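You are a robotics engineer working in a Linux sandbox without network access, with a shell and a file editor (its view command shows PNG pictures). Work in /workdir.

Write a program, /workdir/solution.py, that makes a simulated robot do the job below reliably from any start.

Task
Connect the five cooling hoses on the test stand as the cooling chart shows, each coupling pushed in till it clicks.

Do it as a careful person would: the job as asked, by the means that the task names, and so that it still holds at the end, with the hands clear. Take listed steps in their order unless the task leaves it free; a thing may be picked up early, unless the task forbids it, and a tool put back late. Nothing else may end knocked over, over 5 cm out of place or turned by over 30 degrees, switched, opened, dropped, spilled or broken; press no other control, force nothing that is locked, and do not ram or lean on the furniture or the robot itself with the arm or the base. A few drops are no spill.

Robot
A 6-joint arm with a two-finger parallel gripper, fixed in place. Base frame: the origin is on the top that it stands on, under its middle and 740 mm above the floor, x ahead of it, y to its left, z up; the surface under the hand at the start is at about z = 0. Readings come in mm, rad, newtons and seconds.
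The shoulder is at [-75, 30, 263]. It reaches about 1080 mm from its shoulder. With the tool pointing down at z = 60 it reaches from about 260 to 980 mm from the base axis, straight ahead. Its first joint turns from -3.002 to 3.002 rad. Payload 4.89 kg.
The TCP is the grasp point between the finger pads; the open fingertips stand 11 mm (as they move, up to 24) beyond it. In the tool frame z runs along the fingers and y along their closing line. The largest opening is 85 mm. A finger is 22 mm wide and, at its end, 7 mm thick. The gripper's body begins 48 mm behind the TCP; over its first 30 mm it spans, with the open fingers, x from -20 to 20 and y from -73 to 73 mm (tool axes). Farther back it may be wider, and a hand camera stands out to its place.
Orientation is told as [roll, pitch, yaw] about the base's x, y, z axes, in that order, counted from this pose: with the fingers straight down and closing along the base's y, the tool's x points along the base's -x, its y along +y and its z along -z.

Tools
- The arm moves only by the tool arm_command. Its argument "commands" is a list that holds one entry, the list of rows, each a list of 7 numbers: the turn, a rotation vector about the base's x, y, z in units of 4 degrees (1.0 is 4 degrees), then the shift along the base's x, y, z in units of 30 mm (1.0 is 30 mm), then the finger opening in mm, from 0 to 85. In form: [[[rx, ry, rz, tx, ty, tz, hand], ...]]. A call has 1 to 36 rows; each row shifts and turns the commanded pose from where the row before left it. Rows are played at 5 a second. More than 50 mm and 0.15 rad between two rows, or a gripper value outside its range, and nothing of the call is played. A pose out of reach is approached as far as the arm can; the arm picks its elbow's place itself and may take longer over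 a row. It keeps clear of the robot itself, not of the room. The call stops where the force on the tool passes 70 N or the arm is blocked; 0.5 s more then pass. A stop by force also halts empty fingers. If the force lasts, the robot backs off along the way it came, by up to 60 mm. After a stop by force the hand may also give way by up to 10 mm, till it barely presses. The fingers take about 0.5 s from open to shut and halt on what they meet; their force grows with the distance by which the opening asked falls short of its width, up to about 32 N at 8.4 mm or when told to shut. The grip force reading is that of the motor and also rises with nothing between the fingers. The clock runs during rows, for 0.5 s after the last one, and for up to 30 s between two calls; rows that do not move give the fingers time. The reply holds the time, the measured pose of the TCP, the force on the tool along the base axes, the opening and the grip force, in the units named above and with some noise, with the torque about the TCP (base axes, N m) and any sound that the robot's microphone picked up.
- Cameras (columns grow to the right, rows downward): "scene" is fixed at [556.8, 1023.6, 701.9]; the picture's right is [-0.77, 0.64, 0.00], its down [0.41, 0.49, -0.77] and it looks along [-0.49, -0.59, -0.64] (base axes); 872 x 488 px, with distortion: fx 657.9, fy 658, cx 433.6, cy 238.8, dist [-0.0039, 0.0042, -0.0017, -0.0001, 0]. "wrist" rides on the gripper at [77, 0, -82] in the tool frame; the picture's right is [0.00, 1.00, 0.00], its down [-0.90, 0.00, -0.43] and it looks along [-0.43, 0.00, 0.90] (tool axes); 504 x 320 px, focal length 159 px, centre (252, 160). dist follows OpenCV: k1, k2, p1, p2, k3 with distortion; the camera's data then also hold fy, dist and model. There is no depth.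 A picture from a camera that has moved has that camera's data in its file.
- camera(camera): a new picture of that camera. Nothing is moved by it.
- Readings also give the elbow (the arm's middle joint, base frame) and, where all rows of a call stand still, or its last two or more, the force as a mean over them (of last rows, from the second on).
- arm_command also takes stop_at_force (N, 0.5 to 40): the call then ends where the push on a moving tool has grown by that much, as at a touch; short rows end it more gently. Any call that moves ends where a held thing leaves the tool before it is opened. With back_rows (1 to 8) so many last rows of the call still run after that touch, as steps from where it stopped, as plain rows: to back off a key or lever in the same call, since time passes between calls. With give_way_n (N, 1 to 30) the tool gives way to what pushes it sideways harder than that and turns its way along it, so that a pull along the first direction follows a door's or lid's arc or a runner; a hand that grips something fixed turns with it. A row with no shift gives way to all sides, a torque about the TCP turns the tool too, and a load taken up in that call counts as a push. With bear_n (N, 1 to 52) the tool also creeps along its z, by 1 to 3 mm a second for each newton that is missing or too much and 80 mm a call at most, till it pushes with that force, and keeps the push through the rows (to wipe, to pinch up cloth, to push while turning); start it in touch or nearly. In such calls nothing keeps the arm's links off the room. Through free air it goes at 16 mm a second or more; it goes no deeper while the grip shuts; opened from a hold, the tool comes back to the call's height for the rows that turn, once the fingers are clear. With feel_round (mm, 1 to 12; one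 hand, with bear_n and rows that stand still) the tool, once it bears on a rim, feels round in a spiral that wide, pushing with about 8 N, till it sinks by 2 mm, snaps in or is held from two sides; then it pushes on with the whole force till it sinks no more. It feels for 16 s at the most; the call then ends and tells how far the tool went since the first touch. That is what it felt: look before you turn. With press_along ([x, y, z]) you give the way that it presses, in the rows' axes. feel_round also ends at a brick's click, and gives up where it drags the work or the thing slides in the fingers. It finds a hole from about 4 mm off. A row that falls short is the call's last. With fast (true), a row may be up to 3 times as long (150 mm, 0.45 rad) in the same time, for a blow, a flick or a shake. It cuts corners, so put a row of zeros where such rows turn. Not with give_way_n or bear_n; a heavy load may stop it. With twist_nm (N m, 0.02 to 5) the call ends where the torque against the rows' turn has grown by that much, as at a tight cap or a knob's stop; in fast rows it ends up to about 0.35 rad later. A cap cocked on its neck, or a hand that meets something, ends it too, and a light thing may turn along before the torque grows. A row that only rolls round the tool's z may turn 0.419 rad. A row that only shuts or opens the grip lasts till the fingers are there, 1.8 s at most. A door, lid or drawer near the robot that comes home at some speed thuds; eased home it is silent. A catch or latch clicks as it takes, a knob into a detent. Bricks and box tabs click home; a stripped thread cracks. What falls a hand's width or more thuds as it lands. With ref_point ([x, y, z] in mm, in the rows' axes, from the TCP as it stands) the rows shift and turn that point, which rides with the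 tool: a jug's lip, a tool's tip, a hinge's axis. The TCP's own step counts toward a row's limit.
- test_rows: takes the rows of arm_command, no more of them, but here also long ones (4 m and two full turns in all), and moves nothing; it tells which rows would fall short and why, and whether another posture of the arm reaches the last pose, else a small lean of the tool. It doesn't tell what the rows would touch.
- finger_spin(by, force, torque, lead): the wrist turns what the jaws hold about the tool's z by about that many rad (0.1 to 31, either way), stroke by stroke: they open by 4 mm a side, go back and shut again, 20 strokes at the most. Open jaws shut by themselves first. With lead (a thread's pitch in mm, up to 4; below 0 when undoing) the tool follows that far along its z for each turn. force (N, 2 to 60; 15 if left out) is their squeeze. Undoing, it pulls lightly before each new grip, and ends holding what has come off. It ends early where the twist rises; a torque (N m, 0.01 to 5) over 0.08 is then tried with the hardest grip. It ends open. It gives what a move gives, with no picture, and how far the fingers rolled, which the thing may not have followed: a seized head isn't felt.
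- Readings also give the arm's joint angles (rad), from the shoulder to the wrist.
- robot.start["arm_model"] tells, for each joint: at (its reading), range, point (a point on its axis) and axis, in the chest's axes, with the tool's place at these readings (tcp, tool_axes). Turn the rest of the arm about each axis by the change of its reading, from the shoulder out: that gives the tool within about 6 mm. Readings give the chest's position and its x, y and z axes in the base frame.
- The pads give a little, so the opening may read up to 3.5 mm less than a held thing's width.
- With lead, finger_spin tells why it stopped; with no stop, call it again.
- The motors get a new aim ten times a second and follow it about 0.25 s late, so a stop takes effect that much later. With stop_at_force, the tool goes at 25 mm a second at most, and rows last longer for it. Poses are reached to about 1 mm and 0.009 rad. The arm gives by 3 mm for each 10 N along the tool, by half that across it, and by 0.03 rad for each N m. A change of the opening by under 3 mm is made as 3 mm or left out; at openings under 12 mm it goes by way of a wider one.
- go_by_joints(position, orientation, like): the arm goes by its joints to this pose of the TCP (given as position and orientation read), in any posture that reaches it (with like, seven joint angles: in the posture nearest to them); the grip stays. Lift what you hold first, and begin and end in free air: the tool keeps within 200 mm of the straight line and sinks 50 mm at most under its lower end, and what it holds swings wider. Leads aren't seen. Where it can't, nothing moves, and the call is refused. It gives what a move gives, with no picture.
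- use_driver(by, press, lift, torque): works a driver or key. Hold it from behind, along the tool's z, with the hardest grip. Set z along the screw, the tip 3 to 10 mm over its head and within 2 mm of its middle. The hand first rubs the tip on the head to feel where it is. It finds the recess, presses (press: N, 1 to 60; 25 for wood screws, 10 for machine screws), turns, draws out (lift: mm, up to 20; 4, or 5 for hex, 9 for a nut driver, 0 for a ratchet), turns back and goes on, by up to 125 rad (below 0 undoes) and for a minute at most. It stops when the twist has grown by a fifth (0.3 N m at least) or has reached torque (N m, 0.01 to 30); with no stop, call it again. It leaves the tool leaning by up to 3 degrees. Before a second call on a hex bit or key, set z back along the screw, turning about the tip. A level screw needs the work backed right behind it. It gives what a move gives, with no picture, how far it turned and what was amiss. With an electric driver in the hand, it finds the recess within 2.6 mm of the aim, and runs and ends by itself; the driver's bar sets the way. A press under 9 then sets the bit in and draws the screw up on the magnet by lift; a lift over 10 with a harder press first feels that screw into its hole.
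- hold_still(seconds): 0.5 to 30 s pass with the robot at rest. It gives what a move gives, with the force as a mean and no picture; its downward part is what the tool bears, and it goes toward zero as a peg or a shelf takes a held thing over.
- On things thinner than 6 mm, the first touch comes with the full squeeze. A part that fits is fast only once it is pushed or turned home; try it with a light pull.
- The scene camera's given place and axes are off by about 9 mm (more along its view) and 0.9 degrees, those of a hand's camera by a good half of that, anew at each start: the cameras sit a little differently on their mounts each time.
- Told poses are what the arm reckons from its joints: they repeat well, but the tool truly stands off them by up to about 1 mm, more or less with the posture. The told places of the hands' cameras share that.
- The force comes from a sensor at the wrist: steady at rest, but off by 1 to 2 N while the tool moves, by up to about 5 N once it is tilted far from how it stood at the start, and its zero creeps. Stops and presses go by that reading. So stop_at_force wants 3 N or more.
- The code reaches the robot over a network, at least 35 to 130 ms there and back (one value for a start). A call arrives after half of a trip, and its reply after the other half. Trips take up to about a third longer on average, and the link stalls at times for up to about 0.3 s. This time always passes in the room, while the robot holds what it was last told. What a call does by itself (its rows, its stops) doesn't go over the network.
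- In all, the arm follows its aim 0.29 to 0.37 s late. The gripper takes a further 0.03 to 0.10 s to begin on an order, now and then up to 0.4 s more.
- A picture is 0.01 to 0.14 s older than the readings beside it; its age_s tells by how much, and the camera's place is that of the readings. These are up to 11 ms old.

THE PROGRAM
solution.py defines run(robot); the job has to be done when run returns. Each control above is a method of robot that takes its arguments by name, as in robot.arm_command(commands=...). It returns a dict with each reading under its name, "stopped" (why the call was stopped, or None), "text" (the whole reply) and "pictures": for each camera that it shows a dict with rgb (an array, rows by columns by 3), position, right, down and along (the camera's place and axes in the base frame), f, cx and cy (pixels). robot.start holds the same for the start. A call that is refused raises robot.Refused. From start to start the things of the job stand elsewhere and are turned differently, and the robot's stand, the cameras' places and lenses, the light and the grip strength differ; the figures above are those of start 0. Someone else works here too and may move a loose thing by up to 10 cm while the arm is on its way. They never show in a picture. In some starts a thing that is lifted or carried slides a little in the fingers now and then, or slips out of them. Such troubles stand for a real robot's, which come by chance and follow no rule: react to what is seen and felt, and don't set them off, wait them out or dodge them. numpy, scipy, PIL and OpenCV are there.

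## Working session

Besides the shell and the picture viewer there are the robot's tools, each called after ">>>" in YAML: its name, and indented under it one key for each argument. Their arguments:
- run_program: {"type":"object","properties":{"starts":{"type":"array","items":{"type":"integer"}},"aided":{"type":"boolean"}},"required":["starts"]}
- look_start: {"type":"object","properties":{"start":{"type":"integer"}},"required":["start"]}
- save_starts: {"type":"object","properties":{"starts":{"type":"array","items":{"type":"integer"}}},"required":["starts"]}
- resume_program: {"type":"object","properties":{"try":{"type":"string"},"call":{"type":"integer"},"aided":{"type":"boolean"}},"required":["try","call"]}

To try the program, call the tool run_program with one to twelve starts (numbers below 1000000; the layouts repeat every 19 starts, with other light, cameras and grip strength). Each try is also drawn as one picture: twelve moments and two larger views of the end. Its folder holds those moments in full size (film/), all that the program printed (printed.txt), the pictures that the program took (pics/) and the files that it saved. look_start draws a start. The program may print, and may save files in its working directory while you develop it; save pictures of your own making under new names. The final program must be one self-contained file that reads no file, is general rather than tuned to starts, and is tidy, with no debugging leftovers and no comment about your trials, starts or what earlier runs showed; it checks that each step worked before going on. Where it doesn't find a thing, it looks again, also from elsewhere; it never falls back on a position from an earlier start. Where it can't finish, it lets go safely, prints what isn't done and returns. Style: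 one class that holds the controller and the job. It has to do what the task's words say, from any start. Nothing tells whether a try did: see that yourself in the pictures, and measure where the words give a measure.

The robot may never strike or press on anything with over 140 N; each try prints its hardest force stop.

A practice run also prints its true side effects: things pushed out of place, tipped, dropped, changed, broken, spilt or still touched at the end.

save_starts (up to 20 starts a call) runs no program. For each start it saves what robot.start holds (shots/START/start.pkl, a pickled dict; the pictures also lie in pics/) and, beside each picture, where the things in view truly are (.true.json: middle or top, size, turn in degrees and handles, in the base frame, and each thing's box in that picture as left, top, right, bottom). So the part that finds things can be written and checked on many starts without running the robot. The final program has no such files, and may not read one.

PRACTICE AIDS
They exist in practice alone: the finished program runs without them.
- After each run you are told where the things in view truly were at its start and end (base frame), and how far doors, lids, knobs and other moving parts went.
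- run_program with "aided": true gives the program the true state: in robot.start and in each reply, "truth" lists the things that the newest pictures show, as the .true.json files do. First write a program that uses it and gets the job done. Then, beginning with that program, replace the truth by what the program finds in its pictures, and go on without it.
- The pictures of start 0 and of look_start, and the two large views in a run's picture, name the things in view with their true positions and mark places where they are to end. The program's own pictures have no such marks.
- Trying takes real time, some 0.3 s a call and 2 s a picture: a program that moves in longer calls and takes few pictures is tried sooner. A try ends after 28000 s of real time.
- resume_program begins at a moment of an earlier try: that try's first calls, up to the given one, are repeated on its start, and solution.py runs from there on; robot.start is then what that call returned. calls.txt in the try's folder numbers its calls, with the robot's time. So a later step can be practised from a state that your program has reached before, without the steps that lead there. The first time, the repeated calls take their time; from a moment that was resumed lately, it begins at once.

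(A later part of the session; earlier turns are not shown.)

```bash
cd /workdir; cat src/00_head.py src/10_arm.py
```

```text
"""Plugs the five cooling hoses into the test stand as its chart shows.

Lengths are in mm and angles in rad. A pose is a pair (position, rotation) of the TCP in the base frame. The stand
frame has s along the row of ports, t across it toward the chart and z up; its origin lies under the first port.
"""
import re
from itertools import islice, product, takewhile
from types import SimpleNamespace as Record

import cv2
import numpy as np
from scipy import ndimage, optimize, sparse, spatial
from scipy.spatial.transform import Rotation

UP = np.array([0.0, 0.0, 1.0])
TOOL_DOWN = np.diag([-1.0, 1.0, -1.0])
WIDE = 85.0

# The stand: five blocks with two upright ports each, on a plate. Boxes are (s0, s1, t0, t1, z0, z1).
PORT_S = np.array([94.0 * (k // 2) + 42.0 * (k % 2) for k in range(10)])
PORT_Z = 45.5
PORT_NAMES = ("UPPER OUT", "UPPER IN", "LOWER IN", "LOWER OUT", "WATER FLOW", "WATER RETURN",
              "INVERTER IN", "INVERTER OUT", "METER IN", "METER OUT")
BLOCK_RGB = ((170, 80, 45), (170, 80, 45), (165, 125, 45), (60, 64, 62), (160, 160, 160))
STAND_BOXES = ([(-36, 454, -60, 50, 0, 10)] + [(s - 21, s + 63, -33, 25, 10, 45) for s in PORT_S[::2]]
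               + [(12, 30, 25, 45, 10, 62), (106, 124, 25, 45, 10, 62), (182, 236, 25, 46, 18, 34),
                  (265, 341, 25, 43, 10, 43)])
WARM_PARTS = (1, 2, 3, 6, 7, 8)

# The chart: a leaning board whose diagram has one coloured dot for each port, in the order of the stand.
CHART_SIZE = (420.0, 300.0)
CHART_BOX = (-216, 216, -4, 309, -4, 0)
CHART_LEAN = np.radians(60)
CHART_MIDDLE = np.array([[0.0, 130.0]])
CHART_DOTS = np.column_stack([(PORT_S - PORT_S.mean()) * 0.857, np.full(10, 181.0)])
CHART_KEYS = np.array([(-178.0, v) for v in (110, 88, 66, 44, 21)])

# The robot's own mounting plate, foot, camera post and column, as boxes in the base frame, and where the post stands.
MOUNT_BOXES = ((-120, 150, -215, 125, 70, 100), (-85, 85, -85, 85, 0, 70), (-110, -55, -195, -140, 100, 700))
COLUMN_BOX = (-15, 135, -75, 75, 100, 330)
POST = (-82.0, -167.0)

# The upper arm and the housings at its ends lie beside the plane of the arm: (how far to its left, radius).
SHOULDER_BALL, UPPER_ARM, ELBOW_BALL = (158.0, 60.0), (138.0, 52.0), (147.0, 55.0)

# A coupling along its axis, from the middle of its sleeve toward its tip: (from, to, radius).
STUB, SLEEVE, NUT, STEM = (-22.0, -9.0, 3.6), (-9.0, 9.0, 7.5), (9.0, 23.0, 8.2), (23.0, 35.5, 3.5)
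SEATED = 23.0
HOSE_RADIUS = 3.6
HOSE_LENGTH = {"blue": 324.0, "yellow": 274.0, "green": 324.0, "white": 254.0, "red": 324.0}
COLOURS = tuple(HOSE_LENGTH)
BRASS = len(COLOURS)

# A hose that hangs from a coupling leaning by HANG_LEAN has its free tip this far aside, and this much less than its
# length below.
HANG_LEAN, HANG_OUT, HANG_SHORT = 0.9, 130.0, 48.0

# Where a tip feels for a port's bore, in turn: (away from the hand, sideways).
POKES = ((0, 0), (2.5, 0), (-2.5, 0), (5, 0), (-5, 0), (1.2, 2.3), (1.2, -2.3), (7.5, 0), (-1.4, 2.3), (-1.4, -2.3),
         (10, 0), (-7.5, 0))

# How a coupling that binds in its port is tilted, in turn, in degrees that bring its top toward the hand.
ROCKS = (3, 6, 9, 4, 0, -3, -6, -9, -4, 0)

# The part of the bench, in the stand frame, on which hoses are looked for, the pitch of the grid that covers it, and
# the t of the wall behind it.
BENCH = (-160, 620, -236, 340, 0, 240)
VOXEL = 4.0
WALL = 465.0

# How many setbacks one hose may have before it is left, and how many seconds the whole job may take.
PATIENCE = 7
TIME_LIMIT = 3000.0


def unit(v):
    v = np.asarray(v, float)
    return v / np.maximum(np.linalg.norm(v, axis=-1, keepdims=True), 1e-9)


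def turn(vector):
    return Rotation.from_rotvec(vector).as_matrix()


def turn_between(a, b):
    return Rotation.from_matrix(b @ a.T).as_rotvec()


def axes(z, x):
    """The rotation whose z axis is z and whose x axis is as near to x as can be."""
    z = unit(z)
    x = unit(x - z * np.dot(x, z))
    return np.column_stack([x, np.cross(z, x), z])


def heading(azimuth, elevation=0.0):
    level = np.cos(elevation)
    return np.stack(np.broadcast_arrays(np.cos(azimuth) * level, np.sin(azimuth) * level, np.sin(elevation)), -1)


def shifted(pose, offset):
    return pose[0] + offset, pose[1]


def backed_off(pose, distance):
    return shifted(pose, -distance * pose[1][:, 2])


def raised_to(pose, height):
    return shifted(pose, UP * max(height - pose[0][2], 0.0))


def ramp(value, low, high):
    return np.clip((value - low) / (high - low), 0.0, 1.0)


def lattice(*ranges):
    return np.stack(np.meshgrid(*ranges, indexing="ij"), -1).reshape(-1, len(ranges))


def box_skin(box, pitch):
    """Points on the top and the sides of a box."""
    low, high = np.array(box[::2], float), np.array(box[1::2], float)
    points = lattice(*[np.linspace(a, b, int(np.ceil((b - a) / pitch)) + 1) for a, b in zip(low, high)])
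    return points[(points == high).any(1) | (points[:, :2] == low[:2]).any(1)]


def balls(points, radius):
    return np.column_stack([points, np.broadcast_to(radius, len(points))])


def within(things, centre, reach):
    return things[np.linalg.norm(things[:, :3] - centre, axis=1) < reach]


def clearance(some, others):
    """The least gap between two sets of balls."""
    gaps = spatial.distance.cdist(some[:, :3], others[:, :3]) - some[:, 3:] - others[:, 3]
    return gaps.min(initial=np.inf)


def arch(start, end, length):
    """Points on a hose of this length that leaves two places straight up."""
    share = np.linspace(0, 1, 48)[:, None]
    for handle in range(20, 260, 6):
        points = (start + (end - start) * share ** 2 * (3 - 2 * share) + UP * handle * 3 * share * (1 - share))
        if np.linalg.norm(np.diff(points, axis=0), axis=1).sum() > length:
            break
    return points


def coupling_balls(centre, axis):
    return balls(centre + np.outer([-4, 1, 6, 11, 16, 20, 27, 32], axis), [8, 8, 8, 8.5, 8.5, 8.5, 3.5, 3.5])


class Setback(Exception):
    """A step did not work out; it may be tried again."""


class HoseJob:
    """The arm's controller and the job of connecting the hoses."""

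    def __init__(self, robot):
        self.robot = robot
        self.heard = ""
        self.note(robot.start)
        self.aim = (self.position, self.rotation)
        self.came = []
        self.opening = WIDE
        self.arm = self.measure_arm(robot.start["arm_model"])
        self.pan_range = (-np.pi, np.pi)

        self.lens_fault = np.zeros(6)
        self.balance = np.ones(3, np.float32)
        camera = self.make_view(robot.start["pictures"]["wrist"])
        self.camera_on_tool = (self.rotation.T @ (camera.position - self.position), self.rotation.T @ camera.rotation)

        self.stand = None
        self.chart = None
        self.chart_home = None
        self.edge = BENCH[2]
        self.mount = np.vstack([balls(box_skin(box, 18), 14.0) for box in MOUNT_BOXES]
                               + [balls(self.arm.shoulder - np.outer(np.arange(0, 150, 25), UP), 82.0)])
        self.fixtures = self.mount

        self.circuit = {}
        self.plugged = {}
        self.lines = {colour: np.zeros((0, 3)) for colour in COLOURS}
        self.ends = []
        self.free_end = {}
        self.held = None
        self.way_back = []
        self.working_on = []
        self.setbacks = dict.fromkeys(COLOURS, 0)
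        self.tried = []
    # ---------------------------------------------------------------- the arm

    def note(self, reply):
        self.position = np.array(reply["position"], float)
        self.rotation = Rotation.from_euler("xyz", reply["orientation"]).as_matrix() @ TOOL_DOWN
        self.joints = np.delete(np.array(reply["joint angles"], float), 2)
        self.force = np.array(reply["force"], float)
        self.width = float(reply["width"])
        self.time = float(reply["time"])
        self.heard += "".join(line for line in reply["text"].splitlines() if line.startswith("heard"))

    def measure_arm(self, model):
        point, axis = np.array(model["point"], float), np.array(model["axis"], float)
        left = axis[1]
        reach = abs(np.dot(np.array(model["tcp"]) - point[5], axis[6]))
        centre = np.array(model["tcp"]) - axis[6] * reach
        return Record(
            shoulder=point[0] + np.array(self.robot.start["chest position"], float),
            side=np.dot(centre - point[0], left),
            upper=np.linalg.norm(np.cross(point[3] - point[1], left)),
            fore=np.linalg.norm(np.cross(point[4] - point[3], left)),
            wrist=abs(np.dot(centre - point[4], axis[5])),
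            hand=reach,
            limits=np.delete(np.array(model["range"], float), 2, axis=0))

    def solve(self, pose):
        """The joint angles for a pose and balls that cover the links; None if out of reach or if it meets itself."""
        position, rotation = pose
        arm, tool = self.arm, rotation[:, 2]
        centre = position - arm.hand * tool
        offset = centre - arm.shoulder
        radius = np.hypot(offset[0], offset[1])
        if radius < arm.side + 40:
            return None
        pan = np.arctan2(offset[1], offset[0]) - np.arcsin(arm.side / radius)
        out, left = heading(pan), heading(pan + np.pi / 2)
        bend = np.arccos(np.clip(tool @ left, -1, 1))
        pitch = np.arctan2(-tool @ out, -tool[2])
        link = np.sin(pitch) * UP - np.cos(pitch) * out
        wrist = centre + arm.wrist * link
        ahead, above = (wrist - arm.shoulder) @ out, wrist[2] - arm.shoulder[2]
        cosine = (ahead ** 2 + above ** 2 - arm.upper ** 2 - arm.fore ** 2) / (2 * arm.upper * arm.fore)
        if abs(cosine) > 0.97 or np.sin(bend) < 0.2:
            return None
        elbow = np.arccos(cosine)
        lift = np.arctan2(ahead, above) - np.arctan2(arm.fore * np.sin(elbow), arm.upper + arm.fore * cosine)
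        roll = np.arctan2(np.cross(link, rotation[:, 0]) @ tool, link @ rotation[:, 0])
        joints = np.array([pan, lift, elbow, (lift + elbow - pitch + 1.3) % (2 * np.pi) - 1.3, bend, roll])
        if (joints < arm.limits[:, 0] + 0.06).any() or (joints > arm.limits[:, 1] - 0.06).any():
            return None
        if bend > (2.62 if joints[3] > 0.3 else 2.35):
            return None
        root = wrist - arm.side * left
        knee = arm.shoulder + arm.upper * (np.cos(lift) * UP + np.sin(lift) * out)
        chain = [np.linspace(centre - 20 * link, wrist, 4), np.linspace(wrist, root - 20 * left, 4),
                 np.linspace(root, knee, 8)]
        upper = np.linspace(arm.shoulder, knee, 11)[3:] + UPPER_ARM[0] * left
        links = np.vstack([balls(np.vstack(chain), 42.0), balls(upper, UPPER_ARM[1]),
                           balls([knee + ELBOW_BALL[0] * left], ELBOW_BALL[1])])
        if ((np.linalg.norm(links[:, :2] - POST, axis=1) < links[:, 3] + 50).any()
                or np.linalg.norm((arm.shoulder + SHOULDER_BALL[0] * left)[:2] - POST) < SHOULDER_BALL[1] + 20):
            return None
        return joints, links

    @staticmethod
    def rotation_at(joints):
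        pan, lift, elbow, nod, bend, roll = joints
        return (turn(UP * pan) @ turn([0, lift + elbow - nod, 0]) @ turn([np.pi / 2 - bend, 0, 0])
                @ turn(-UP * roll) @ TOOL_DOWN)

    @staticmethod
    def hand_boxes(opening):
        """The y > 0 half of the hand as boxes (x0, x1, y0, y1, z0, z1) in the tool frame; the pad comes first."""
        y = opening / 2
        z = -77.5 + np.sqrt(57.5 ** 2 - (y - 5.7) ** 2)
        boxes = [(-11, 11, y, y + 7, z + 6, z + 44), (-7.5, 7.5, y + 6, y + 13.5, z, z + 37.5),
                 (-13.5, 13.5, y + 1, y + 14, z - 6, z + 7), (-13.5, 13.5, y + 7, y + 31, z - 13, z + 1),
                 (-20, 20, 0, 42, -105, -50), (-37, 37, 0, 37, -280, -85), (-55, -30, 0, 17, -121, -84),
                 (62, 97, 0, 22, -118, -83), (30, 70, 0, 15, -125, -97)]
        for a, b in np.linspace((y + 25.5, z - 6.5), (58 + opening / 18, -63 - opening / 3.6), 4)[1:]:
            boxes.append((-15, 15, a - 11, a + 6, b - 7, b + 9))
        for a, b in np.linspace((y + 7.5, z), (13.2, -77.5), 4)[1:3]:
            boxes.append((-19.5, 19.5, a - 7, a + 7, b - 10, b + 10))
        return np.array(boxes, float)

    def gap(self, pose, boxes, obstacles):
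        """The least distance from the hand to any of these balls; below zero they overlap."""
        local = (obstacles[:, :3] - pose[0]) @ pose[1]
        local[:, 1] = np.abs(local[:, 1])
        reach = obstacles[:, 3] + 25
        near = ((local > boxes[:, ::2].min(0) - reach[:, None]) & (local < boxes[:, 1::2].max(0) + reach[:, None]))
        near = near.all(1)
        if not near.any():
            return 25.0
        local = local[near, None]
        out = np.maximum(boxes[:, ::2] - local, local - boxes[:, 1::2])
        distance = np.linalg.norm(np.maximum(out, 0), axis=2) + np.minimum(out.max(2), 0)
        return min(25.0, (distance.min(1) - obstacles[near, 3]).min())

    @staticmethod
    def arm_gap(links, obstacles):
        """The least distance from the obstacles to those of the arm's links that are as low as the chart's top."""
        return clearance(links[links[:, 2] - links[:, 3] < 290], obstacles)

    @staticmethod
    def heights(pose, boxes):
        """How high the lowest corner of each of the hand's boxes is over the table."""
        x, y, z = pose[1][2]
        return (pose[0][2] + np.minimum(x * boxes[:, 0], x * boxes[:, 1]) - abs(y) * boxes[:, 3]
                + np.minimum(z * boxes[:, 4], z * boxes[:, 5]))

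    def passable(self, poses, margin=8.0, floor=25.0, obstacles=None, opening=None, arm_margin=6.0):
        """Whether the arm can follow these poses in one posture with room to spare."""
        obstacles = self.obstacles() if obstacles is None else obstacles
        opening = max(self.opening, 16.0) if opening is None else opening
        boxes, before = self.hand_boxes(opening), None
        for pose in poses:
            posture = self.solve(pose)
            if posture is None or (before is not None and np.abs(posture[0] - before).max() > 0.6):
                return False
            before, links = posture
            if not self.pan_range[0] < before[0] < self.pan_range[1] or self.heights(pose, boxes).min() < floor:
                return False
            _, t, z = self.on_stand(links[:, :3]).T
            if (t + links[:, 3]).max() > WALL - 8 or (z - links[:, 3] < np.where(t > self.edge - 45, 18, 0)).any():
                return False
            if self.arm_gap(links, obstacles) < min(margin + 2, arm_margin) or self.gap(pose, boxes, obstacles) < margin:
                return False
        return True

    @staticmethod
    def line(start, end, step=40.0, angle=0.13, about=(0, 0, 0)):
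        """Poses from start to end, along which the tool's point `about` goes straight."""
        swing = turn_between(start[1], end[1])
        a, b = start[0] + start[1] @ about, end[0] + end[1] @ about
        count = int(np.ceil(max(np.linalg.norm(b - a) / step, np.linalg.norm(swing) / angle, 1e-3)))
        rotations = [turn(swing * k / count) @ start[1] for k in range(1, count + 1)]
        return [(a + (b - a) * k / count - r @ about, r) for k, r in enumerate(rotations, 1)]

    def polyline(self, poses, **options):
        return [pose for a, b in zip(poses, poses[1:]) for pose in self.line(a, b, **options)]

    def swing(self, start, end):
        """Poses along a straight line, turned the way that the joints take, so that none passes its limit."""
        a, b = self.solve(start), self.solve(end)
        if a is None or b is None:
            return self.line(start, end)
        count = int(np.ceil(max(np.linalg.norm(end[0] - start[0]) / 40, np.abs(b[0] - a[0]).max() / 0.12, 1)))
        shares = np.arange(1, count + 1) / count
        return [(start[0] + (end[0] - start[0]) * k, self.rotation_at(a[0] + (b[0] - a[0]) * k)) for k in shares]

    def rows(self, poses):
        """The command that takes the tool from its present aim through these poses."""
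        rows = [[*np.degrees(turn_between(a[1], b[1])) / 4, *(b[0] - a[0]) / 30, self.opening]
                for a, b in zip([self.aim] + poses, poses)]
        return [np.array(rows).tolist()]

    def reachable(self, poses, later=False):
        """Asks the robot's own controller whether it would follow these poses, from here or, later, from the first."""
        def thinned(way, count):
            return way[::-1][::int(np.ceil(len(way) / count))][::-1]

        lead = thinned(self.swing(self.aim, raised_to(poses[0], 200)), 8) if later else []
        try:
            text = self.robot.test_rows(commands=self.rows(lead + thinned(poses, 35 - len(lead))))["text"]
        except self.robot.Refused:
            return False
        short = re.search(r"short: row ([\d, ]*\d)", text)
        return "every row is in reach" in text or bool(short and int(short[1].split(",")[-1]) <= len(lead))

    def play(self, poses, **options):
        """Moves through the poses, noting the way it came; returns why the arm stopped early, or None."""
        poses = self.polyline([self.aim] + list(poses), step=48.0, angle=0.145)
        self.came = [self.aim]
        while poses:
            part, poses = poses[:36], poses[36:]
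            try:
                reply = self.robot.arm_command(commands=self.rows(part), **options)
            except self.robot.Refused as refusal:
                return str(refusal)
            self.note(reply)
            misses = [np.linalg.norm(p - self.position) + 100 * np.linalg.norm(turn_between(r, self.rotation))
                      for p, r in part]
            if reply["stopped"] or "out of reach" in reply["text"] or misses[-1] > 7 + 0.4 * np.linalg.norm(self.force):
                self.came += part[:int(np.argmin(misses))]
                self.aim = (self.position, self.rotation)
                return reply["stopped"] or "it fell short"
            self.came += part
            self.aim = part[-1]
        return None

    def move(self, poses):
        """Moves through free air; if the arm is stopped on the way, it comes back and the move fails."""
        stopped = self.play(poses)
        if stopped:
            self.play(self.came[::-1])
            raise Setback(f"a move ended early ({stopped})")
        slip, twist = self.position - self.aim[0], turn_between(self.aim[1], self.rotation)
        self.aim = (self.aim[0] + 0.3 * slip, turn(0.3 * twist) @ self.aim[1])

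    def feel(self, goal, step, force):
        """Goes straight toward a pose in short rows till something is felt; returns how far short of it that was."""
        start = self.aim
        if not self.play(self.line(start, goal, step=step), stop_at_force=force):
            return 0.0
        way = unit(goal[0] - start[0])
        self.aim = (start[0] + way * ((self.position - start[0]) @ way), goal[1])
        return float(np.linalg.norm(goal[0] - self.aim[0]))

    def set_opening(self, opening):
        self.opening = float(opening)
        self.play([self.aim])

    def clear_ways(self, start, goal, limits):
        """Ways between two poses that keep these limits: out of the one and up, across, and down into the other."""
        def exits(pose, height, sidesteps):
            asides = [pose, backed_off(pose, 60)] + [shifted(pose, 50 * heading(way)) for way in sidesteps]
            ways = [self.moving(pose, self.polyline([pose, aside, raised_to(aside, height)])) for aside in asides]
            return [way for way in ways if self.passable(way, **limits)]

        for sidesteps, height in product(([], np.arange(8) * np.pi / 4), (0, 150, 220, 300, 380, 460)):
            for leave, enter in product(exits(start, height, sidesteps), exits(goal, height, [])):
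                across = self.swing(([start] + leave)[-1], ([goal] + enter)[-1])
                if self.passable(leave[-1:] + across, **limits):
                    yield self.moving(start, leave + across + enter[::-1] + [goal]) or [goal]

    def route(self, goal, but=None, margin=8.0):
        """A clear way for the hand from here to a pose, or None. Out of a tight place it may be as tight as that."""
        start, obstacles = self.aim, self.obstacles(but)
        if not self.passable([goal], margin, obstacles=obstacles):
            return None
        boxes, posture = self.hand_boxes(max(self.opening, 16.0)), self.solve(start)
        arm_room = np.inf if posture is None else self.arm_gap(posture[1], obstacles)
        limits = {"margin": min(margin, self.gap(start, boxes, obstacles) - 1), "obstacles": obstacles,
                  "floor": min(25.0, self.heights(start, boxes).min() - 1),
                  "arm_margin": 6.0 if arm_room > 15 else min(2.0, arm_room - 1)}
        return next(filter(self.reachable, islice(self.clear_ways(start, goal, limits), 5)), None)

    @staticmethod
    def moving(start, poses):
        """Those of the poses that differ from the one before."""
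        return [b for a, b in zip([start] + poses, poses)
                if np.linalg.norm(a[0] - b[0]) > 0.05 or np.abs(a[1] - b[1]).max() > 1e-3]

    def travel(self, goal, but=None, margin=8.0):
        """Brings the hand to rest at a pose if there is a clear way; tells whether there was."""
        poses = self.route(goal, but, margin)
        if poses is not None:
            self.move(poses + poses[-1:])
        return poses is not None

    # ---------------------------------------------------------------- what is in the way

    def world(self, points):
        """From the stand frame to the base frame."""
        return np.asarray(points, float) @ self.stand.rotation.T + self.stand.origin

    def on_stand(self, points):
        return (np.asarray(points, float) - self.stand.origin) @ self.stand.rotation

    def port(self, number):
        return self.world([PORT_S[number], 0, self.stand.top])

    def front(self):
        return -self.stand.rotation[:, 1]

    def chart_balls(self, place):
        width, height = CHART_SIZE
        face = lattice(np.linspace(-width / 2, width / 2, 36), np.linspace(0, height, 26))
        return balls(self.chart_points(place, face), 7.0)

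    def update_fixtures(self):
        """Covers the robot's mount, the stand and the chart with balls; an unseen chart may be anywhere behind."""
        parts = [self.mount] + [balls(self.world(box_skin(box, 6)), 0.0) for box in STAND_BOXES]
        if self.chart is None:
            parts.append(balls(self.world(box_skin((-40, 520, 150, WALL, 0, 260), 20)), 15.0))
        else:
            parts.append(self.chart_balls(self.chart))
        self.fixtures = np.vstack(parts)

    def solids(self):
        """What must not be touched: the fixtures and the couplings that are home."""
        return np.vstack([self.fixtures] + [coupling_balls(self.port(k) + UP * SEATED, -UP) for k in self.plugged])

    def loose_things(self, but=None, whole=False):
        """The hoses and loose couplings as last seen, leaving out one coupling and its hose, next to it or whole."""
        parts = [np.zeros((0, 4))]
        for colour, points in self.lines.items():
            if but is not None and colour == but.colour:
                points = points[np.linalg.norm(points - but.centre, axis=1) > (np.inf if whole else 38)]
            parts.append(balls(points, HOSE_RADIUS))
        for end in self.ends:
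            if but is None or np.linalg.norm(end.centre - but.centre) > 11:
                parts.append(coupling_balls(end.centre, end.axis))
        return np.vstack(parts)

    def arches(self, but=None):
        """Roughly where the hoses rise that have been plugged in, with a margin."""
        parts = [np.zeros((0, 4))]
        for colour, ports in self.circuit.items():
            feet = [self.port(number) + UP * (SEATED + 9) for number in ports if number in self.plugged]
            if len(feet) == 1 and colour in self.free_end and but is None:
                feet.append(self.free_end[colour] + UP * 45)
            if len(feet) == 2:
                points = arch(*feet, HOSE_LENGTH[colour] - 18)
                parts.append(balls(points, 4 + 20 * ramp(points[:, 2], 70, 150)))
        return np.vstack(parts)

    def obstacles(self, but=None):
        return np.vstack([self.solids(), self.loose_things(but), self.arches(but)])
```

```bash
cd /workdir; cat src/40_hand.py
```

```text
    # ---------------------------------------------------------------- taking a coupling

    @staticmethod
    def holding(grip, centre, axis, side):
        """The tool pose at which the held coupling has this centre and axis, with the hand on the given side of it."""
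        rotation = axes(axis, side) @ axes(grip.axis, np.cross(grip.axis, (0, 1, 0))).T
        return centre - rotation @ grip.centre, rotation

    def grasp_poses(self, end):
        """Ways to have a sleeve between the pads, just behind the nut, with the fingertips clear of the bench."""
        shut = self.hand_boxes(15.0)
        frame = axes(end.axis, UP + 0.3 * self.front() * abs(end.axis[2]))
        for roll in np.radians([0] + [sign * k for k in (4, 8, 13, 20, *range(30, 181, 15)) for sign in (1, -1)]):
            side = frame @ heading(roll)
            for slant in np.radians([86, 80, 74, 66, 58]):
                axis = np.array([-np.sin(slant), 0, np.cos(slant)])
                for depth in (8.0, 6.0, 4.5, 3.2, 2.2, 1.2, 0.3):
                    grip = Record(colour=end.colour, axis=axis, centre=np.array([-11, 0, 23.7 - depth]) - 7.5 * axis)
                    pose = self.holding(grip, end.centre, end.axis, side)
                    heights = self.heights(pose, shut)
                    if heights[0] > 0.9 and heights[1:].min() > 2 and heights[4:].min() > 12:
                        yield Record(grip=grip, pose=pose, side=side, slant=slant, depth=depth)
                        break

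    def plan_grasp(self, end, near=None, loose=None):
        """The roomiest good grasp of a coupling, or None. With `near`, only grasps much like that one count."""
        solids = within(self.solids(), end.centre, 420)
        everything = self.obstacles(end) if loose is None else np.vstack([self.solids(), loose, self.arches(end)])
        loose = within(self.loose_things(end) if loose is None else loose, end.centre, 300)
        upright = turn(unit(np.cross(end.axis, -UP)) * np.arccos(np.clip(-end.axis[2], -1, 1)))
        options = []
        for grasp in self.grasp_poses(end):
            if near is not None and np.linalg.norm(turn_between(near.pose[1], grasp.pose[1])) > 0.3:
                continue
            twist = np.arccos(np.clip(upright @ grasp.side @ self.front(), -1, 1))
            flaws = (1.2 * max(3.2 - grasp.depth, 0) + 6 * abs(grasp.slant - 1.35) + 1.5 * twist * (end.axis[2] < -0.5)
                     + 3 * abs(grasp.pose[1][2, 1]))
            repeats = sum(np.linalg.norm(end.centre - spot) < 15 and grasp.side @ side > 0.96 for spot, side in self.tried)
            options.append((flaws + (3 * repeats if near is None else 0), grasp))
        best = None
        for flaws, grasp in sorted(options, key=lambda option: option[0]):
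            if (best is not None and flaws > best.cost) or self.solve(grasp.pose) is None:
                continue
            for opening, offset in ((32, 0), (26, 0), (26, 2.5), (26, -2.5), (22, 0), (32, 5.5), (32, -5.5)):
                pose = shifted(grasp.pose, offset * grasp.pose[1][:, 1])
                boxes, way = self.hand_boxes(opening), [backed_off(pose, back) for back in (0, 12, 30, 60)]
                swept = boxes.copy()
                swept[0, 2] = 0
                room = min(self.gap(step, boxes, solids) for step in way)
                if room < 1.0 or self.heights(pose, boxes).min() < 0.6:
                    continue
                play = min(self.gap(step, swept, loose) for step in way)
                cost = (flaws + max(5 - room, 0) + 1.2 * max(3 - play, 0)
                        + 0.5 * max(7 - (opening - 17) / 2 + abs(offset), 0) + 0.15 * abs(offset))
                if (best is None or cost < best.cost) and self.passable(way[::3], 0.5, 0.0, solids, opening):
                    ready = next((step for step in (backed_off(pose, back) for back in (55, 75, 100, 130, 170))
                                  if self.passable([step], obstacles=everything, opening=opening)), None)
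                    if ready is not None or near is not None:
                        best = Record(**{**vars(grasp), "pose": pose}, opening=opening, cost=cost, end=end, ready=ready)
        return best

    @staticmethod
    def settled(centre, axis, toward):
        """Corrects a fit: a low coupling lies flat on the bench; of any other the tip seems too far from the viewer."""
        middle = centre + 13 * axis
        if middle[2] < 9 and abs(axis[2]) < 0.15:
            middle[2], axis = 7.2, unit(axis * (1, 1, 0))
        else:
            axis = unit(axis + 0.05 * toward)
        return middle - 13 * axis, axis

    def look_closely(self, grasp):
        """Measures the coupling afresh, from aside and from just before the grasp, and returns the grasp to make."""
        end, ready, views = grasp.end, grasp.ready, []
        self.opening = 45.0
        for swing in ((0.55, 0, 0), (-0.55, 0, 0), (0, 0.5, 0), (0, -0.5, 0), (0.35, 0, 0), (-0.35, 0, 0)):
            spin = turn(ready[1] @ swing)
            aside = backed_off((end.centre + spin @ (ready[0] - end.centre), spin @ ready[1]), 10)
            if len(views) < 2 and self.travel(aside):
                views.append(self.snap())
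        self.opening = float(grasp.opening)
        if not self.travel(ready, end):
            raise Setback(f"no clear way to the {end.colour} coupling")
        views.append(self.snap())
        seen = self.fit_coupling(views, end.colour, end.centre, end.axis, rounds=3)
        last = self.patch(views[-1], end.colour, seen.centre, seen.axis)
        self.dbg('close', seen, last and self.overlap([last], seen.centre, seen.axis))  #DBG
        if seen.score < 0.3 or last is None or self.overlap([last], seen.centre, seen.axis) < 0.2:
            raise Setback(f"the {end.colour} coupling is not where it was seen")
        end.centre, end.axis = self.settled(seen.centre, seen.axis, -ready[1][:, 2])
        better = self.plan_grasp(end, grasp)
        if better is None:
            raise Setback(f"no room to take the {end.colour} coupling")
        return better

    def take(self, grasp):
        """Closes the fingers on a coupling."""
        colour = grasp.grip.colour
        self.opening = float(grasp.opening)
        self.move([backed_off(grasp.pose, 45), backed_off(grasp.pose, 24)])
        short = self.feel(grasp.pose, 3.0, 6)
        if short > 2.0:
            self.play([backed_off(grasp.pose, 55)])
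            raise Setback(f"the fingers met something {short:.0f} mm before the {colour} coupling")
        self.set_opening(0)
        self.held, self.way_back = grasp.grip, []
        self.dbg('taken', grasp.cost, grasp.opening, np.degrees(grasp.slant), grasp.depth, self.width, short)  #DBG
        self.lines[colour] = np.zeros((0, 3))
        self.ends = [end for end in self.ends if end.colour != colour]
        if not 13.0 < self.width < (15.4 if self.setbacks[colour] < 4 else 18.3):
            raise Setback(f"the fingers did not close on the {colour} coupling alone")

    def let_go(self):
        """Opens the fingers a little and draws them straight back, as far as the arm has room."""
        self.held = None
        self.set_opening(max(self.width + 11, 26))
        way = [backed_off(self.aim, back) for back in (10, 20, 30, 52, 75)]
        self.play(takewhile(lambda pose: self.passable([pose], -4.0, 0.0, self.fixtures, arm_margin=-2.0), way))

    def put_down(self):
        """Brings what is held back to the bench and lets go of it there."""
        if self.way_back and self.width > 2.5:
            self.play(self.way_back)
        self.let_go()

    # ---------------------------------------------------------------- pushing a coupling into the open

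    def shoves(self, end):
        """Ways to move a coupling over the bench: its shift, and where fingertips may bear as (point, their height)."""
        across = unit(np.cross(UP, end.axis))
        heights = [max(end.centre[2] + offset, 2.5) for offset in (-4.5, -1, 1.5, 2.7, 3.8)]
        tube = self.lines[end.colour]
        reach = np.linalg.norm(tube - end.centre, axis=1)
        tube = [tube[np.argmin(np.abs(reach - far))] for far in (35, 55, 80) if (np.abs(reach - far) < 4).any()]
        for way in (across, -across):
            flank = [(end.centre + along * end.axis - NUT[2] * way, height) for height in heights for along in (3, 12)]
            spots = flank[:4] + [(point - HOSE_RADIUS * way, max(min(point[2], end.centre[2]) - 6, 1.5)) for point in tube] + flank[4:]
            for distance in (22, 32, 48, 68):
                yield distance * way, spots
        for distance in (30, 55, 90, 140):
            yield distance * np.cross(across, UP), [(end.centre + SLEEVE[0] * end.axis, height) for height in heights[3:]]

    def fingertip_poses(self, point, height, way):
        """Poses with the shut fingertips at this height, just short of a point that they are to push along `way`."""
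        corners, sideways = lattice([-11, 11], [-7, 7], [23.7]), np.cross(UP, way)
        leans = sorted(lattice([0.15, 0, 0.35, -0.25, 0.6], [0, 0.25, -0.25, 0.5, -0.5]), key=lambda k: abs(k - (0.1, 0)).sum())
        for (back, aside), x in ((lean, x) for lean in leans for x in (way, -way, sideways, -sideways)):
            rotation = axes(-UP - np.tan(back) * way + np.tan(aside) * sideways, x)
            tips = corners @ rotation.T
            leading = tips[np.argsort(tips @ way)[2:]]
            if leading[:, 2].min() - tips[:, 2].min() < 3.5:
                edge = leading.mean(0)
                for standoff in (2.5, 5.0):
                    yield (point - edge - standoff * way) * (1, 1, 0) + (height - tips[:, 2].min()) * UP, rotation

    def plan_push(self, end):
        """How the shut fingertips can push a hemmed-in coupling to where it is easy to take, or None."""
        solids, others = within(self.solids(), end.centre, 500), self.loose_things(end, whole=True)
        things = np.vstack([within(self.obstacles(end), end.centre, 250), coupling_balls(end.centre, end.axis)])
        self.opening = 0.0
        boxes, options, failures = self.hand_boxes(0.0), [], 0
        for shift, spots in self.shoves(end):
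            moved = Record(colour=end.colour, centre=end.centre + shift, axis=end.axis)
            track = np.linspace(end.centre + shift / 3, moved.centre, 8) + 8 * end.axis
            if spatial.distance.cdist(track, solids[:, :3]).min() > 7 and self.on_stand(moved.centre)[1] > self.edge + 30:
                grasp = self.plan_grasp(moved, loose=others)
                if grasp is not None:
                    lengthwise = abs(unit(shift) @ end.axis)
                    options.append((grasp.cost + np.linalg.norm(shift) / 40 + lengthwise, shift, spots))
        for cost, shift, spots in sorted(options, key=lambda option: option[0]):
            for before in (pose for spot in spots for pose in self.fingertip_poses(*spot, unit(shift))):
                if self.gap(before, boxes, things) < 0.6 or self.gap(backed_off(before, 10), boxes, things) < 0.6:
                    continue
                after = shifted(before, shift + 3 * unit(shift))
                steps = self.polyline([backed_off(before, 70), before, after, backed_off(after, 70)], step=15.0)
                if not self.passable(steps, 0.6, 1.0, solids):
                    continue
                if self.reachable(steps, later=True):
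                    for ready in (backed_off(before, back) for back in (70, 110, 160)):
                        if self.route(ready, end) is not None:
                            return Record(cost=cost, ready=ready, before=before, after=after)
                failures += 1
                if failures == 12:
                    return None
                if failures % 3 == 0:
                    break
        return None

    def push_aside(self, end, push):
        before, after, self.opening = push.before, push.after, 0.0
        if not self.travel(push.ready, end):
            raise Setback(f"no clear way to push the {end.colour} coupling")
        self.move([backed_off(before, 22)])
        short = self.feel(before, 2.5, 5)
        if short < 3:
            self.feel(backed_off(after, short + 0.5 * (short > 0)), 4.0, 14)
        self.dbg('pushed', end.colour, short, self.position - after[0], pic=True)  #DBG
        self.play([backed_off(shifted(self.aim, -2 * unit(after[0] - before[0])), 15), backed_off(self.aim, 70)])

    # ---------------------------------------------------------------- bringing it to its port

    def carry(self, poses):
        """Moves with a coupling in the fingers, and fails if it is lost on the way."""
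        stopped = self.play(poses)
        self.way_back = self.came[::-1] + self.way_back
        if self.width < 12.5:
            raise Setback(f"the {self.held.colour} coupling slipped out of the fingers")
        if stopped:
            raise Setback(f"carrying ended early ({stopped})")

    def eased(self, grip, poses, step=24.0):
        """The way through these poses with a gentle start and stop, so that a hanging hose hardly swings."""
        fine = [poses[0]] + self.polyline(poses, step=step / 12, angle=0.1 / 12, about=grip.centre)
        count = int(np.ceil(len(fine) / 12 * 1.3)) + 2
        pace = np.cumsum(np.minimum(np.sin(np.pi * (np.arange(count) + 0.5) / count) * 2.2, 1))
        return [fine[int(round(share))] for share in pace / pace[-1] * (len(fine) - 1)]

    def over_port(self, grip, number, side, height, before=0.0):
        """The pose with the held coupling upright and its tip this high over a port, or that far in front of it."""
        centre = self.port(number) + UP * (STEM[1] + height) + before * self.front()
        return self.holding(grip, centre, -UP, side)

    def side_for(self, grip, number, way):
        """From which side the hand can plug into a port, or None; it leans away from where the hose runs (way: +-1)."""
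        solids, boxes = self.solids(), self.hand_boxes(27)
        for yaw in sorted(np.arange(-48, 49, 8), key=lambda yaw: abs(yaw + 7 * way)):
            side = turn(UP * np.radians(yaw)) @ self.front()
            poses = [self.over_port(grip, number, side, *place) for place in ((45, 75), (8, 0), (-17, 0))]
            poses.append(backed_off(poses[-1], 75))
            if (min(self.gap(pose, boxes, solids) for pose in poses) > 2 and self.passable(poses, 2.0, 15.0, solids)
                    and self.reachable(poses, later=True)):
                return side
        return None

    def landings(self, colour, number, way, others):
        """Clear spots in front of the stand, toward a hose's other port, on which to stand its free end; best first."""
        spots = lattice(PORT_S[number] + way * np.arange(70, 200, 8), np.arange(-175, -95, 6), [0])
        span = np.hypot(spots[:, 0] - PORT_S[number], spots[:, 1])
        things = np.vstack([others, self.mount])
        room = spatial.distance.cdist(self.world(spots)[:, :2], things[:, :2]) - things[:, 3]
        mount = room[:, -len(self.mount):].min(1)
        merit = (np.minimum(room.min(1), 22) - np.abs(span - 0.25 * HOSE_LENGTH[colour] - 100) / 2.5
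                 - np.abs(spots[:, 1] + 125) / 5 - np.maximum(self.edge + 60 - spots[:, 1], 0)
                 - np.maximum(110 - mount, 0) / 2)
        for _ in range(3):
            best = spots[np.argmax(merit)]
            merit[np.linalg.norm(spots - best, axis=1) < 30] = -np.inf
            yield self.world(best)

    def crossings(self, start, goal, others):
        """Ways from start to goal for the tip of a hanging hose, as (height, waypoints), the best first."""
        things = np.vstack([balls(self.world(box_skin((-36, 454, -40, 50, 0, 62), 20)), 0), self.arches(), others])
        (s0, t0, _), (s1, t1, _) = self.on_stand(start), self.on_stand(goal)
        options = []
        for points in [[(s0, t0), (s1, t1)]] + [[(s0, t0), (s, t0), (s, t1), (s1, t1)] for s in range(60, 480, 40)]:
            points = self.world(np.column_stack([points, np.zeros(len(points))]))
            track = np.vstack([np.linspace(a, b, 20) for a, b in zip(points, points[1:])])
            near = spatial.distance.cdist(things[:, :2], track[:, :2]).min(1) < 40 + things[:, 3]
            height = (things[near, 2] + things[near, 3]).max(initial=0) + 25
            options.append((height + 0.15 * np.linalg.norm(np.diff(points, axis=0), axis=1).sum(), height, points))
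        return [option[1:] for option in sorted(options, key=lambda option: option[0])]

    def hanging(self, grip, spot, along, side, height):
        """The pose at which the held hose hangs over toward `along`, with its free tip this high over a spot."""
        lean = turn(np.cross(UP, along) * HANG_LEAN)
        centre = spot - HANG_OUT * along + UP * (HOSE_LENGTH[grip.colour] - HANG_SHORT + height)
        return self.holding(grip, centre, -lean @ UP, lean @ side)

    def flights(self, end, grip, number, side, way):
        """Ways to take a hanging hose across to a spot in front, the best first: (spot, poses across, poses down)."""
        along, before = way * self.stand.rotation[:, 0], self.over_port(grip, number, side, 45, 75)
        far = next((other.centre for other in self.ends if other.colour == end.colour and other is not end),
                   end.centre - HOSE_LENGTH[end.colour] * end.axis)
        solids, others, options = self.solids(), self.loose_things(end, whole=True), []
        for rank, spot in enumerate(self.landings(end.colour, number, way, others)):
            crossings = self.crossings((end.centre + far) / 2, spot, others)[:5]
            for yaw in (0, 0.45, -0.45, 0.8, -0.8):
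                aside = turn(UP * yaw) @ side
                landed = self.hanging(grip, spot, along, aside, -15)
                if not self.passable(self.polyline([shifted(landed, 40 * UP), landed, before]), 4.0, 15.0, solids):
                    continue
                for (detour, (height, track)), spin in product(enumerate(crossings), (0, 0.7, -0.7)):
                    sides = [turn(UP * spin) @ aside] + [aside] * (len(track) - 1)
                    hung = [self.hanging(grip, point, along, hand, height) for point, hand in zip(track, sides)]
                    cost = 1.5 * rank + 2 * abs(yaw) + 0.3 * detour + 3 * abs(spin)
                    options.append((cost, spot, hung, [hung[-1], landed, before]))
        return [option[1:] for option in sorted(options, key=lambda option: option[0])]

    def plan_first_end(self, grasp):
        """How to lift a hose clear, stand its free end on the bench in front and bring the held end before its port."""
        end, grip = grasp.end, grasp.grip
        way = 1 if end.axis @ self.stand.rotation[:, 0] < 0 else -1
        number = self.circuit[end.colour][way < 0]
        side = self.side_for(grip, number, way)
        if side is None:
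            return None
        lifted, solids = shifted(grasp.pose, 40 * unit(UP + grasp.side)), self.solids()
        lift = self.eased(grip, [grasp.pose, lifted], 14.0)
        obstacles = np.vstack([solids, self.loose_things(end, whole=True), self.arches()])

        def plans():
            flights = (flight for flight in self.flights(end, grip, number, side, way)
                       if all(self.passable([pose], 4.0, 15.0, obstacles) for pose in flight[1]))
            for (spot, hung, landing), upright in product(islice(flights, 30), (0, 150, 250)):
                over = self.eased(grip, [lifted, raised_to(lifted, upright)] + hung)
                down = self.eased(grip, landing, 16.0)
                high = [pose for pose in over if pose[0][2] > lifted[0][2] + 60]
                if self.passable(over + down, 4.0, 15.0, solids) and self.passable(high, 0.0, 15.0, obstacles):
                    yield Record(number=number, side=side, legs=(lift, over + hung[-1:] * 5, down), spot=spot)

        return next((plan for plan in islice(plans(), 5) if self.reachable(sum(plan.legs, []), later=True)), None)

    def plan_second_end(self, grasp):
        """How to carry a hose's free end along the front of the stand to its port."""
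        end, grip = grasp.end, grasp.grip
        number = self.open_ports(end.colour)[0]
        side = self.side_for(grip, number, 1 if number == self.circuit[end.colour][0] else -1)
        if side is None:
            return None
        lifted = shifted(grasp.pose, UP * max(30, (70 if self.on_stand(end.centre)[1] < -45 else 130) - end.centre[2]))
        lift, before = self.eased(grip, [grasp.pose, lifted], 14.0), self.over_port(grip, number, side, 25, 75)
        for obstacles in (np.vstack([self.solids(), self.arches(end)]), self.solids()):
            for height in (0, 130, 170, 210):
                over = self.eased(grip, [lifted, raised_to(lifted, height), raised_to(before, height), before], 20.0)
                if self.passable(over, 3.0, 10.0, obstacles) and self.reachable(lift + over, later=True):
                    return Record(number=number, side=side, legs=(lift, over), spot=end.centre * (1, 1, 0))
        return None

    def plan_carry(self, grasp):
        """The port for a coupling that is taken this way, and the way there; None if there is none."""
        opening, self.opening = self.opening, 0.0
        plan = (self.plan_first_end if len(self.open_ports(grasp.end.colour)) == 2 else self.plan_second_end)(grasp)
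        self.opening = opening
        return plan

    def bring(self, plan):
        self.free_end[self.held.colour] = plan.spot
        for leg in plan.legs:
            self.carry(leg)

    def plan_laying(self):
        """A way to hang the held hose free and lay it along a clear strip in front of the stand, or None."""
        grip, length = self.held, HOSE_LENGTH[self.held.colour]
        others, solids = np.vstack([self.loose_things(), self.mount]), self.solids()
        others[:, 2] = 0
        options = []
        for s, t, way in lattice(np.arange(0, 461, 20), np.arange(self.edge + 45, -94, 10), [1, -1]):
            if 0 <= s + way * length <= 460:
                near, far = self.world([[s, t, 0], [s + way * length, t, 0]])
                rooms = [min(clearance(balls([spot], 0), others), 35) for spot in (near, far)]
                options.append((abs(t + 130) / 8 - rooms[0] - rooms[1] / 2, near, unit(far - near)))
        for _, spot, along in sorted(options, key=lambda option: option[0])[:20]:
            flat = self.holding(grip, spot + 28 * UP, -along, UP)
            high = shifted(flat, (length - 130) * along + length * UP)
            up = self.eased(grip, [self.aim, raised_to(self.aim, 0.7 * length), high])
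            poses = up + [high] * 5 + self.eased(grip, [high, raised_to(flat, 90), flat], 16.0)
            if self.passable(poses, 4.0, 10.0, solids) and self.reachable(poses):
                return poses
        return None

    # ---------------------------------------------------------------- plugging it in

    def tip(self, pose):
        return pose[0] + pose[1] @ (self.held.centre + STEM[1] * self.held.axis)

    def depth_in(self, number):
        """How far the held coupling's tip is below the mouth of a port, if it has not moved in the fingers."""
        return self.port(number)[2] - self.tip((self.position, self.rotation))[2]

    @staticmethod
    def rocked(pose, pivot, side, angle):
        """A pose turned about a pivot so that what is above the pivot comes toward the hand's side."""
        spin = turn(np.cross(UP, side) * angle)
        return pivot + spin @ (pose[0] - pivot), spin @ pose[1]

    def poke(self, number, side, above):
        """Lowers the tip from a pose over a port and, if it meets the bore, pushes it in; tells whether it met it.

        Each step gives way to what pushes sideways. Where the coupling binds, it is rocked while the push is kept up.
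        """
        self.carry([above] * 3)
        idle, self.heard = self.force, ""
        self.feel(shifted(above, UP * (self.depth_in(number) - 8)), 1.5, 7)
        touch, rocks, tilt = self.depth_in(number), list(ROCKS), 0
        log = []  #DBG
        for step in range(24):
            push = self.force - idle
            depth = self.depth_in(number)
            if "snap" in self.heard or (push[2] > 25 and not rocks) or self.width < 12.5:
                break
            if depth > (21 if push[2] > 4 else 15):
                break
            if step > 0 and push[2] > 11 and depth < min(touch + 1.0, 7.5):
                self.dbg('rim', touch, log)  #DBG
                return False
            goal = shifted(self.aim, 0.1 * push * (1, 1, 0) - UP * np.interp(push[2], (20, 25, 34), (2, 0.8, 0)))
            if push[2] > 23 and rocks:
                angle = rocks.pop(0) - tilt
                turned = self.rocked(goal, self.tip(goal) + 4 * UP, side, np.radians(angle))
                if self.passable([turned], 0.0, 5.0, self.solids()):
                    goal, tilt = turned, tilt + angle
            self.play([goal])
            log.append('%.1f/%.0f' % (self.depth_in(number), self.force[2] - idle[2]) + ('r%d' % tilt if tilt else ''))  #DBG
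        self.dbg('in', touch, ' '.join(log), self.force - idle, self.heard, self.width)  #DBG
        self.play([shifted(self.aim, (self.force - idle) * (0.1, 0.1, 0.18))])
        return True

    def plug(self, number, side):
        """Feels for a port's bore, pushes the held coupling in till it clicks, and lets go."""
        grip, height, jams = self.held, 14.0, 0
        before, way_back, hover = self.aim, self.way_back, self.over_port(grip, number, side, height)
        self.carry(self.eased(grip, [self.aim, self.over_port(grip, number, side, 20, 30), hover], 14.0))
        self.dbg('hover', self.snap() and self.tip(self.aim) + 22 * UP, self.width)  #DBG
        for away, sideways in POKES:
            above = shifted(self.over_port(grip, number, side, height), sideways * np.cross(UP, side) - away * side)
            if not self.poke(number, side, self.rocked(above, self.tip(above), side, 0.012 * away)):
                height = 4 - self.depth_in(number)
            elif "snap" in self.heard:
                self.plugged[number] = grip.colour
                self.let_go()
                return
            else:
                jams += 1
            rise = self.port(number)[2] + height - self.tip(self.aim)[2]
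            self.play(self.line(self.aim, shifted(self.aim, UP * rise), step=6.0))
            if jams == 2:
                break
        self.carry([hover, before])
        self.way_back = (len(self.open_ports(grip.colour)) == 2 and self.plan_laying()) or way_back
        raise Setback(f"the {grip.colour} coupling did not click into {PORT_NAMES[number]}")
```

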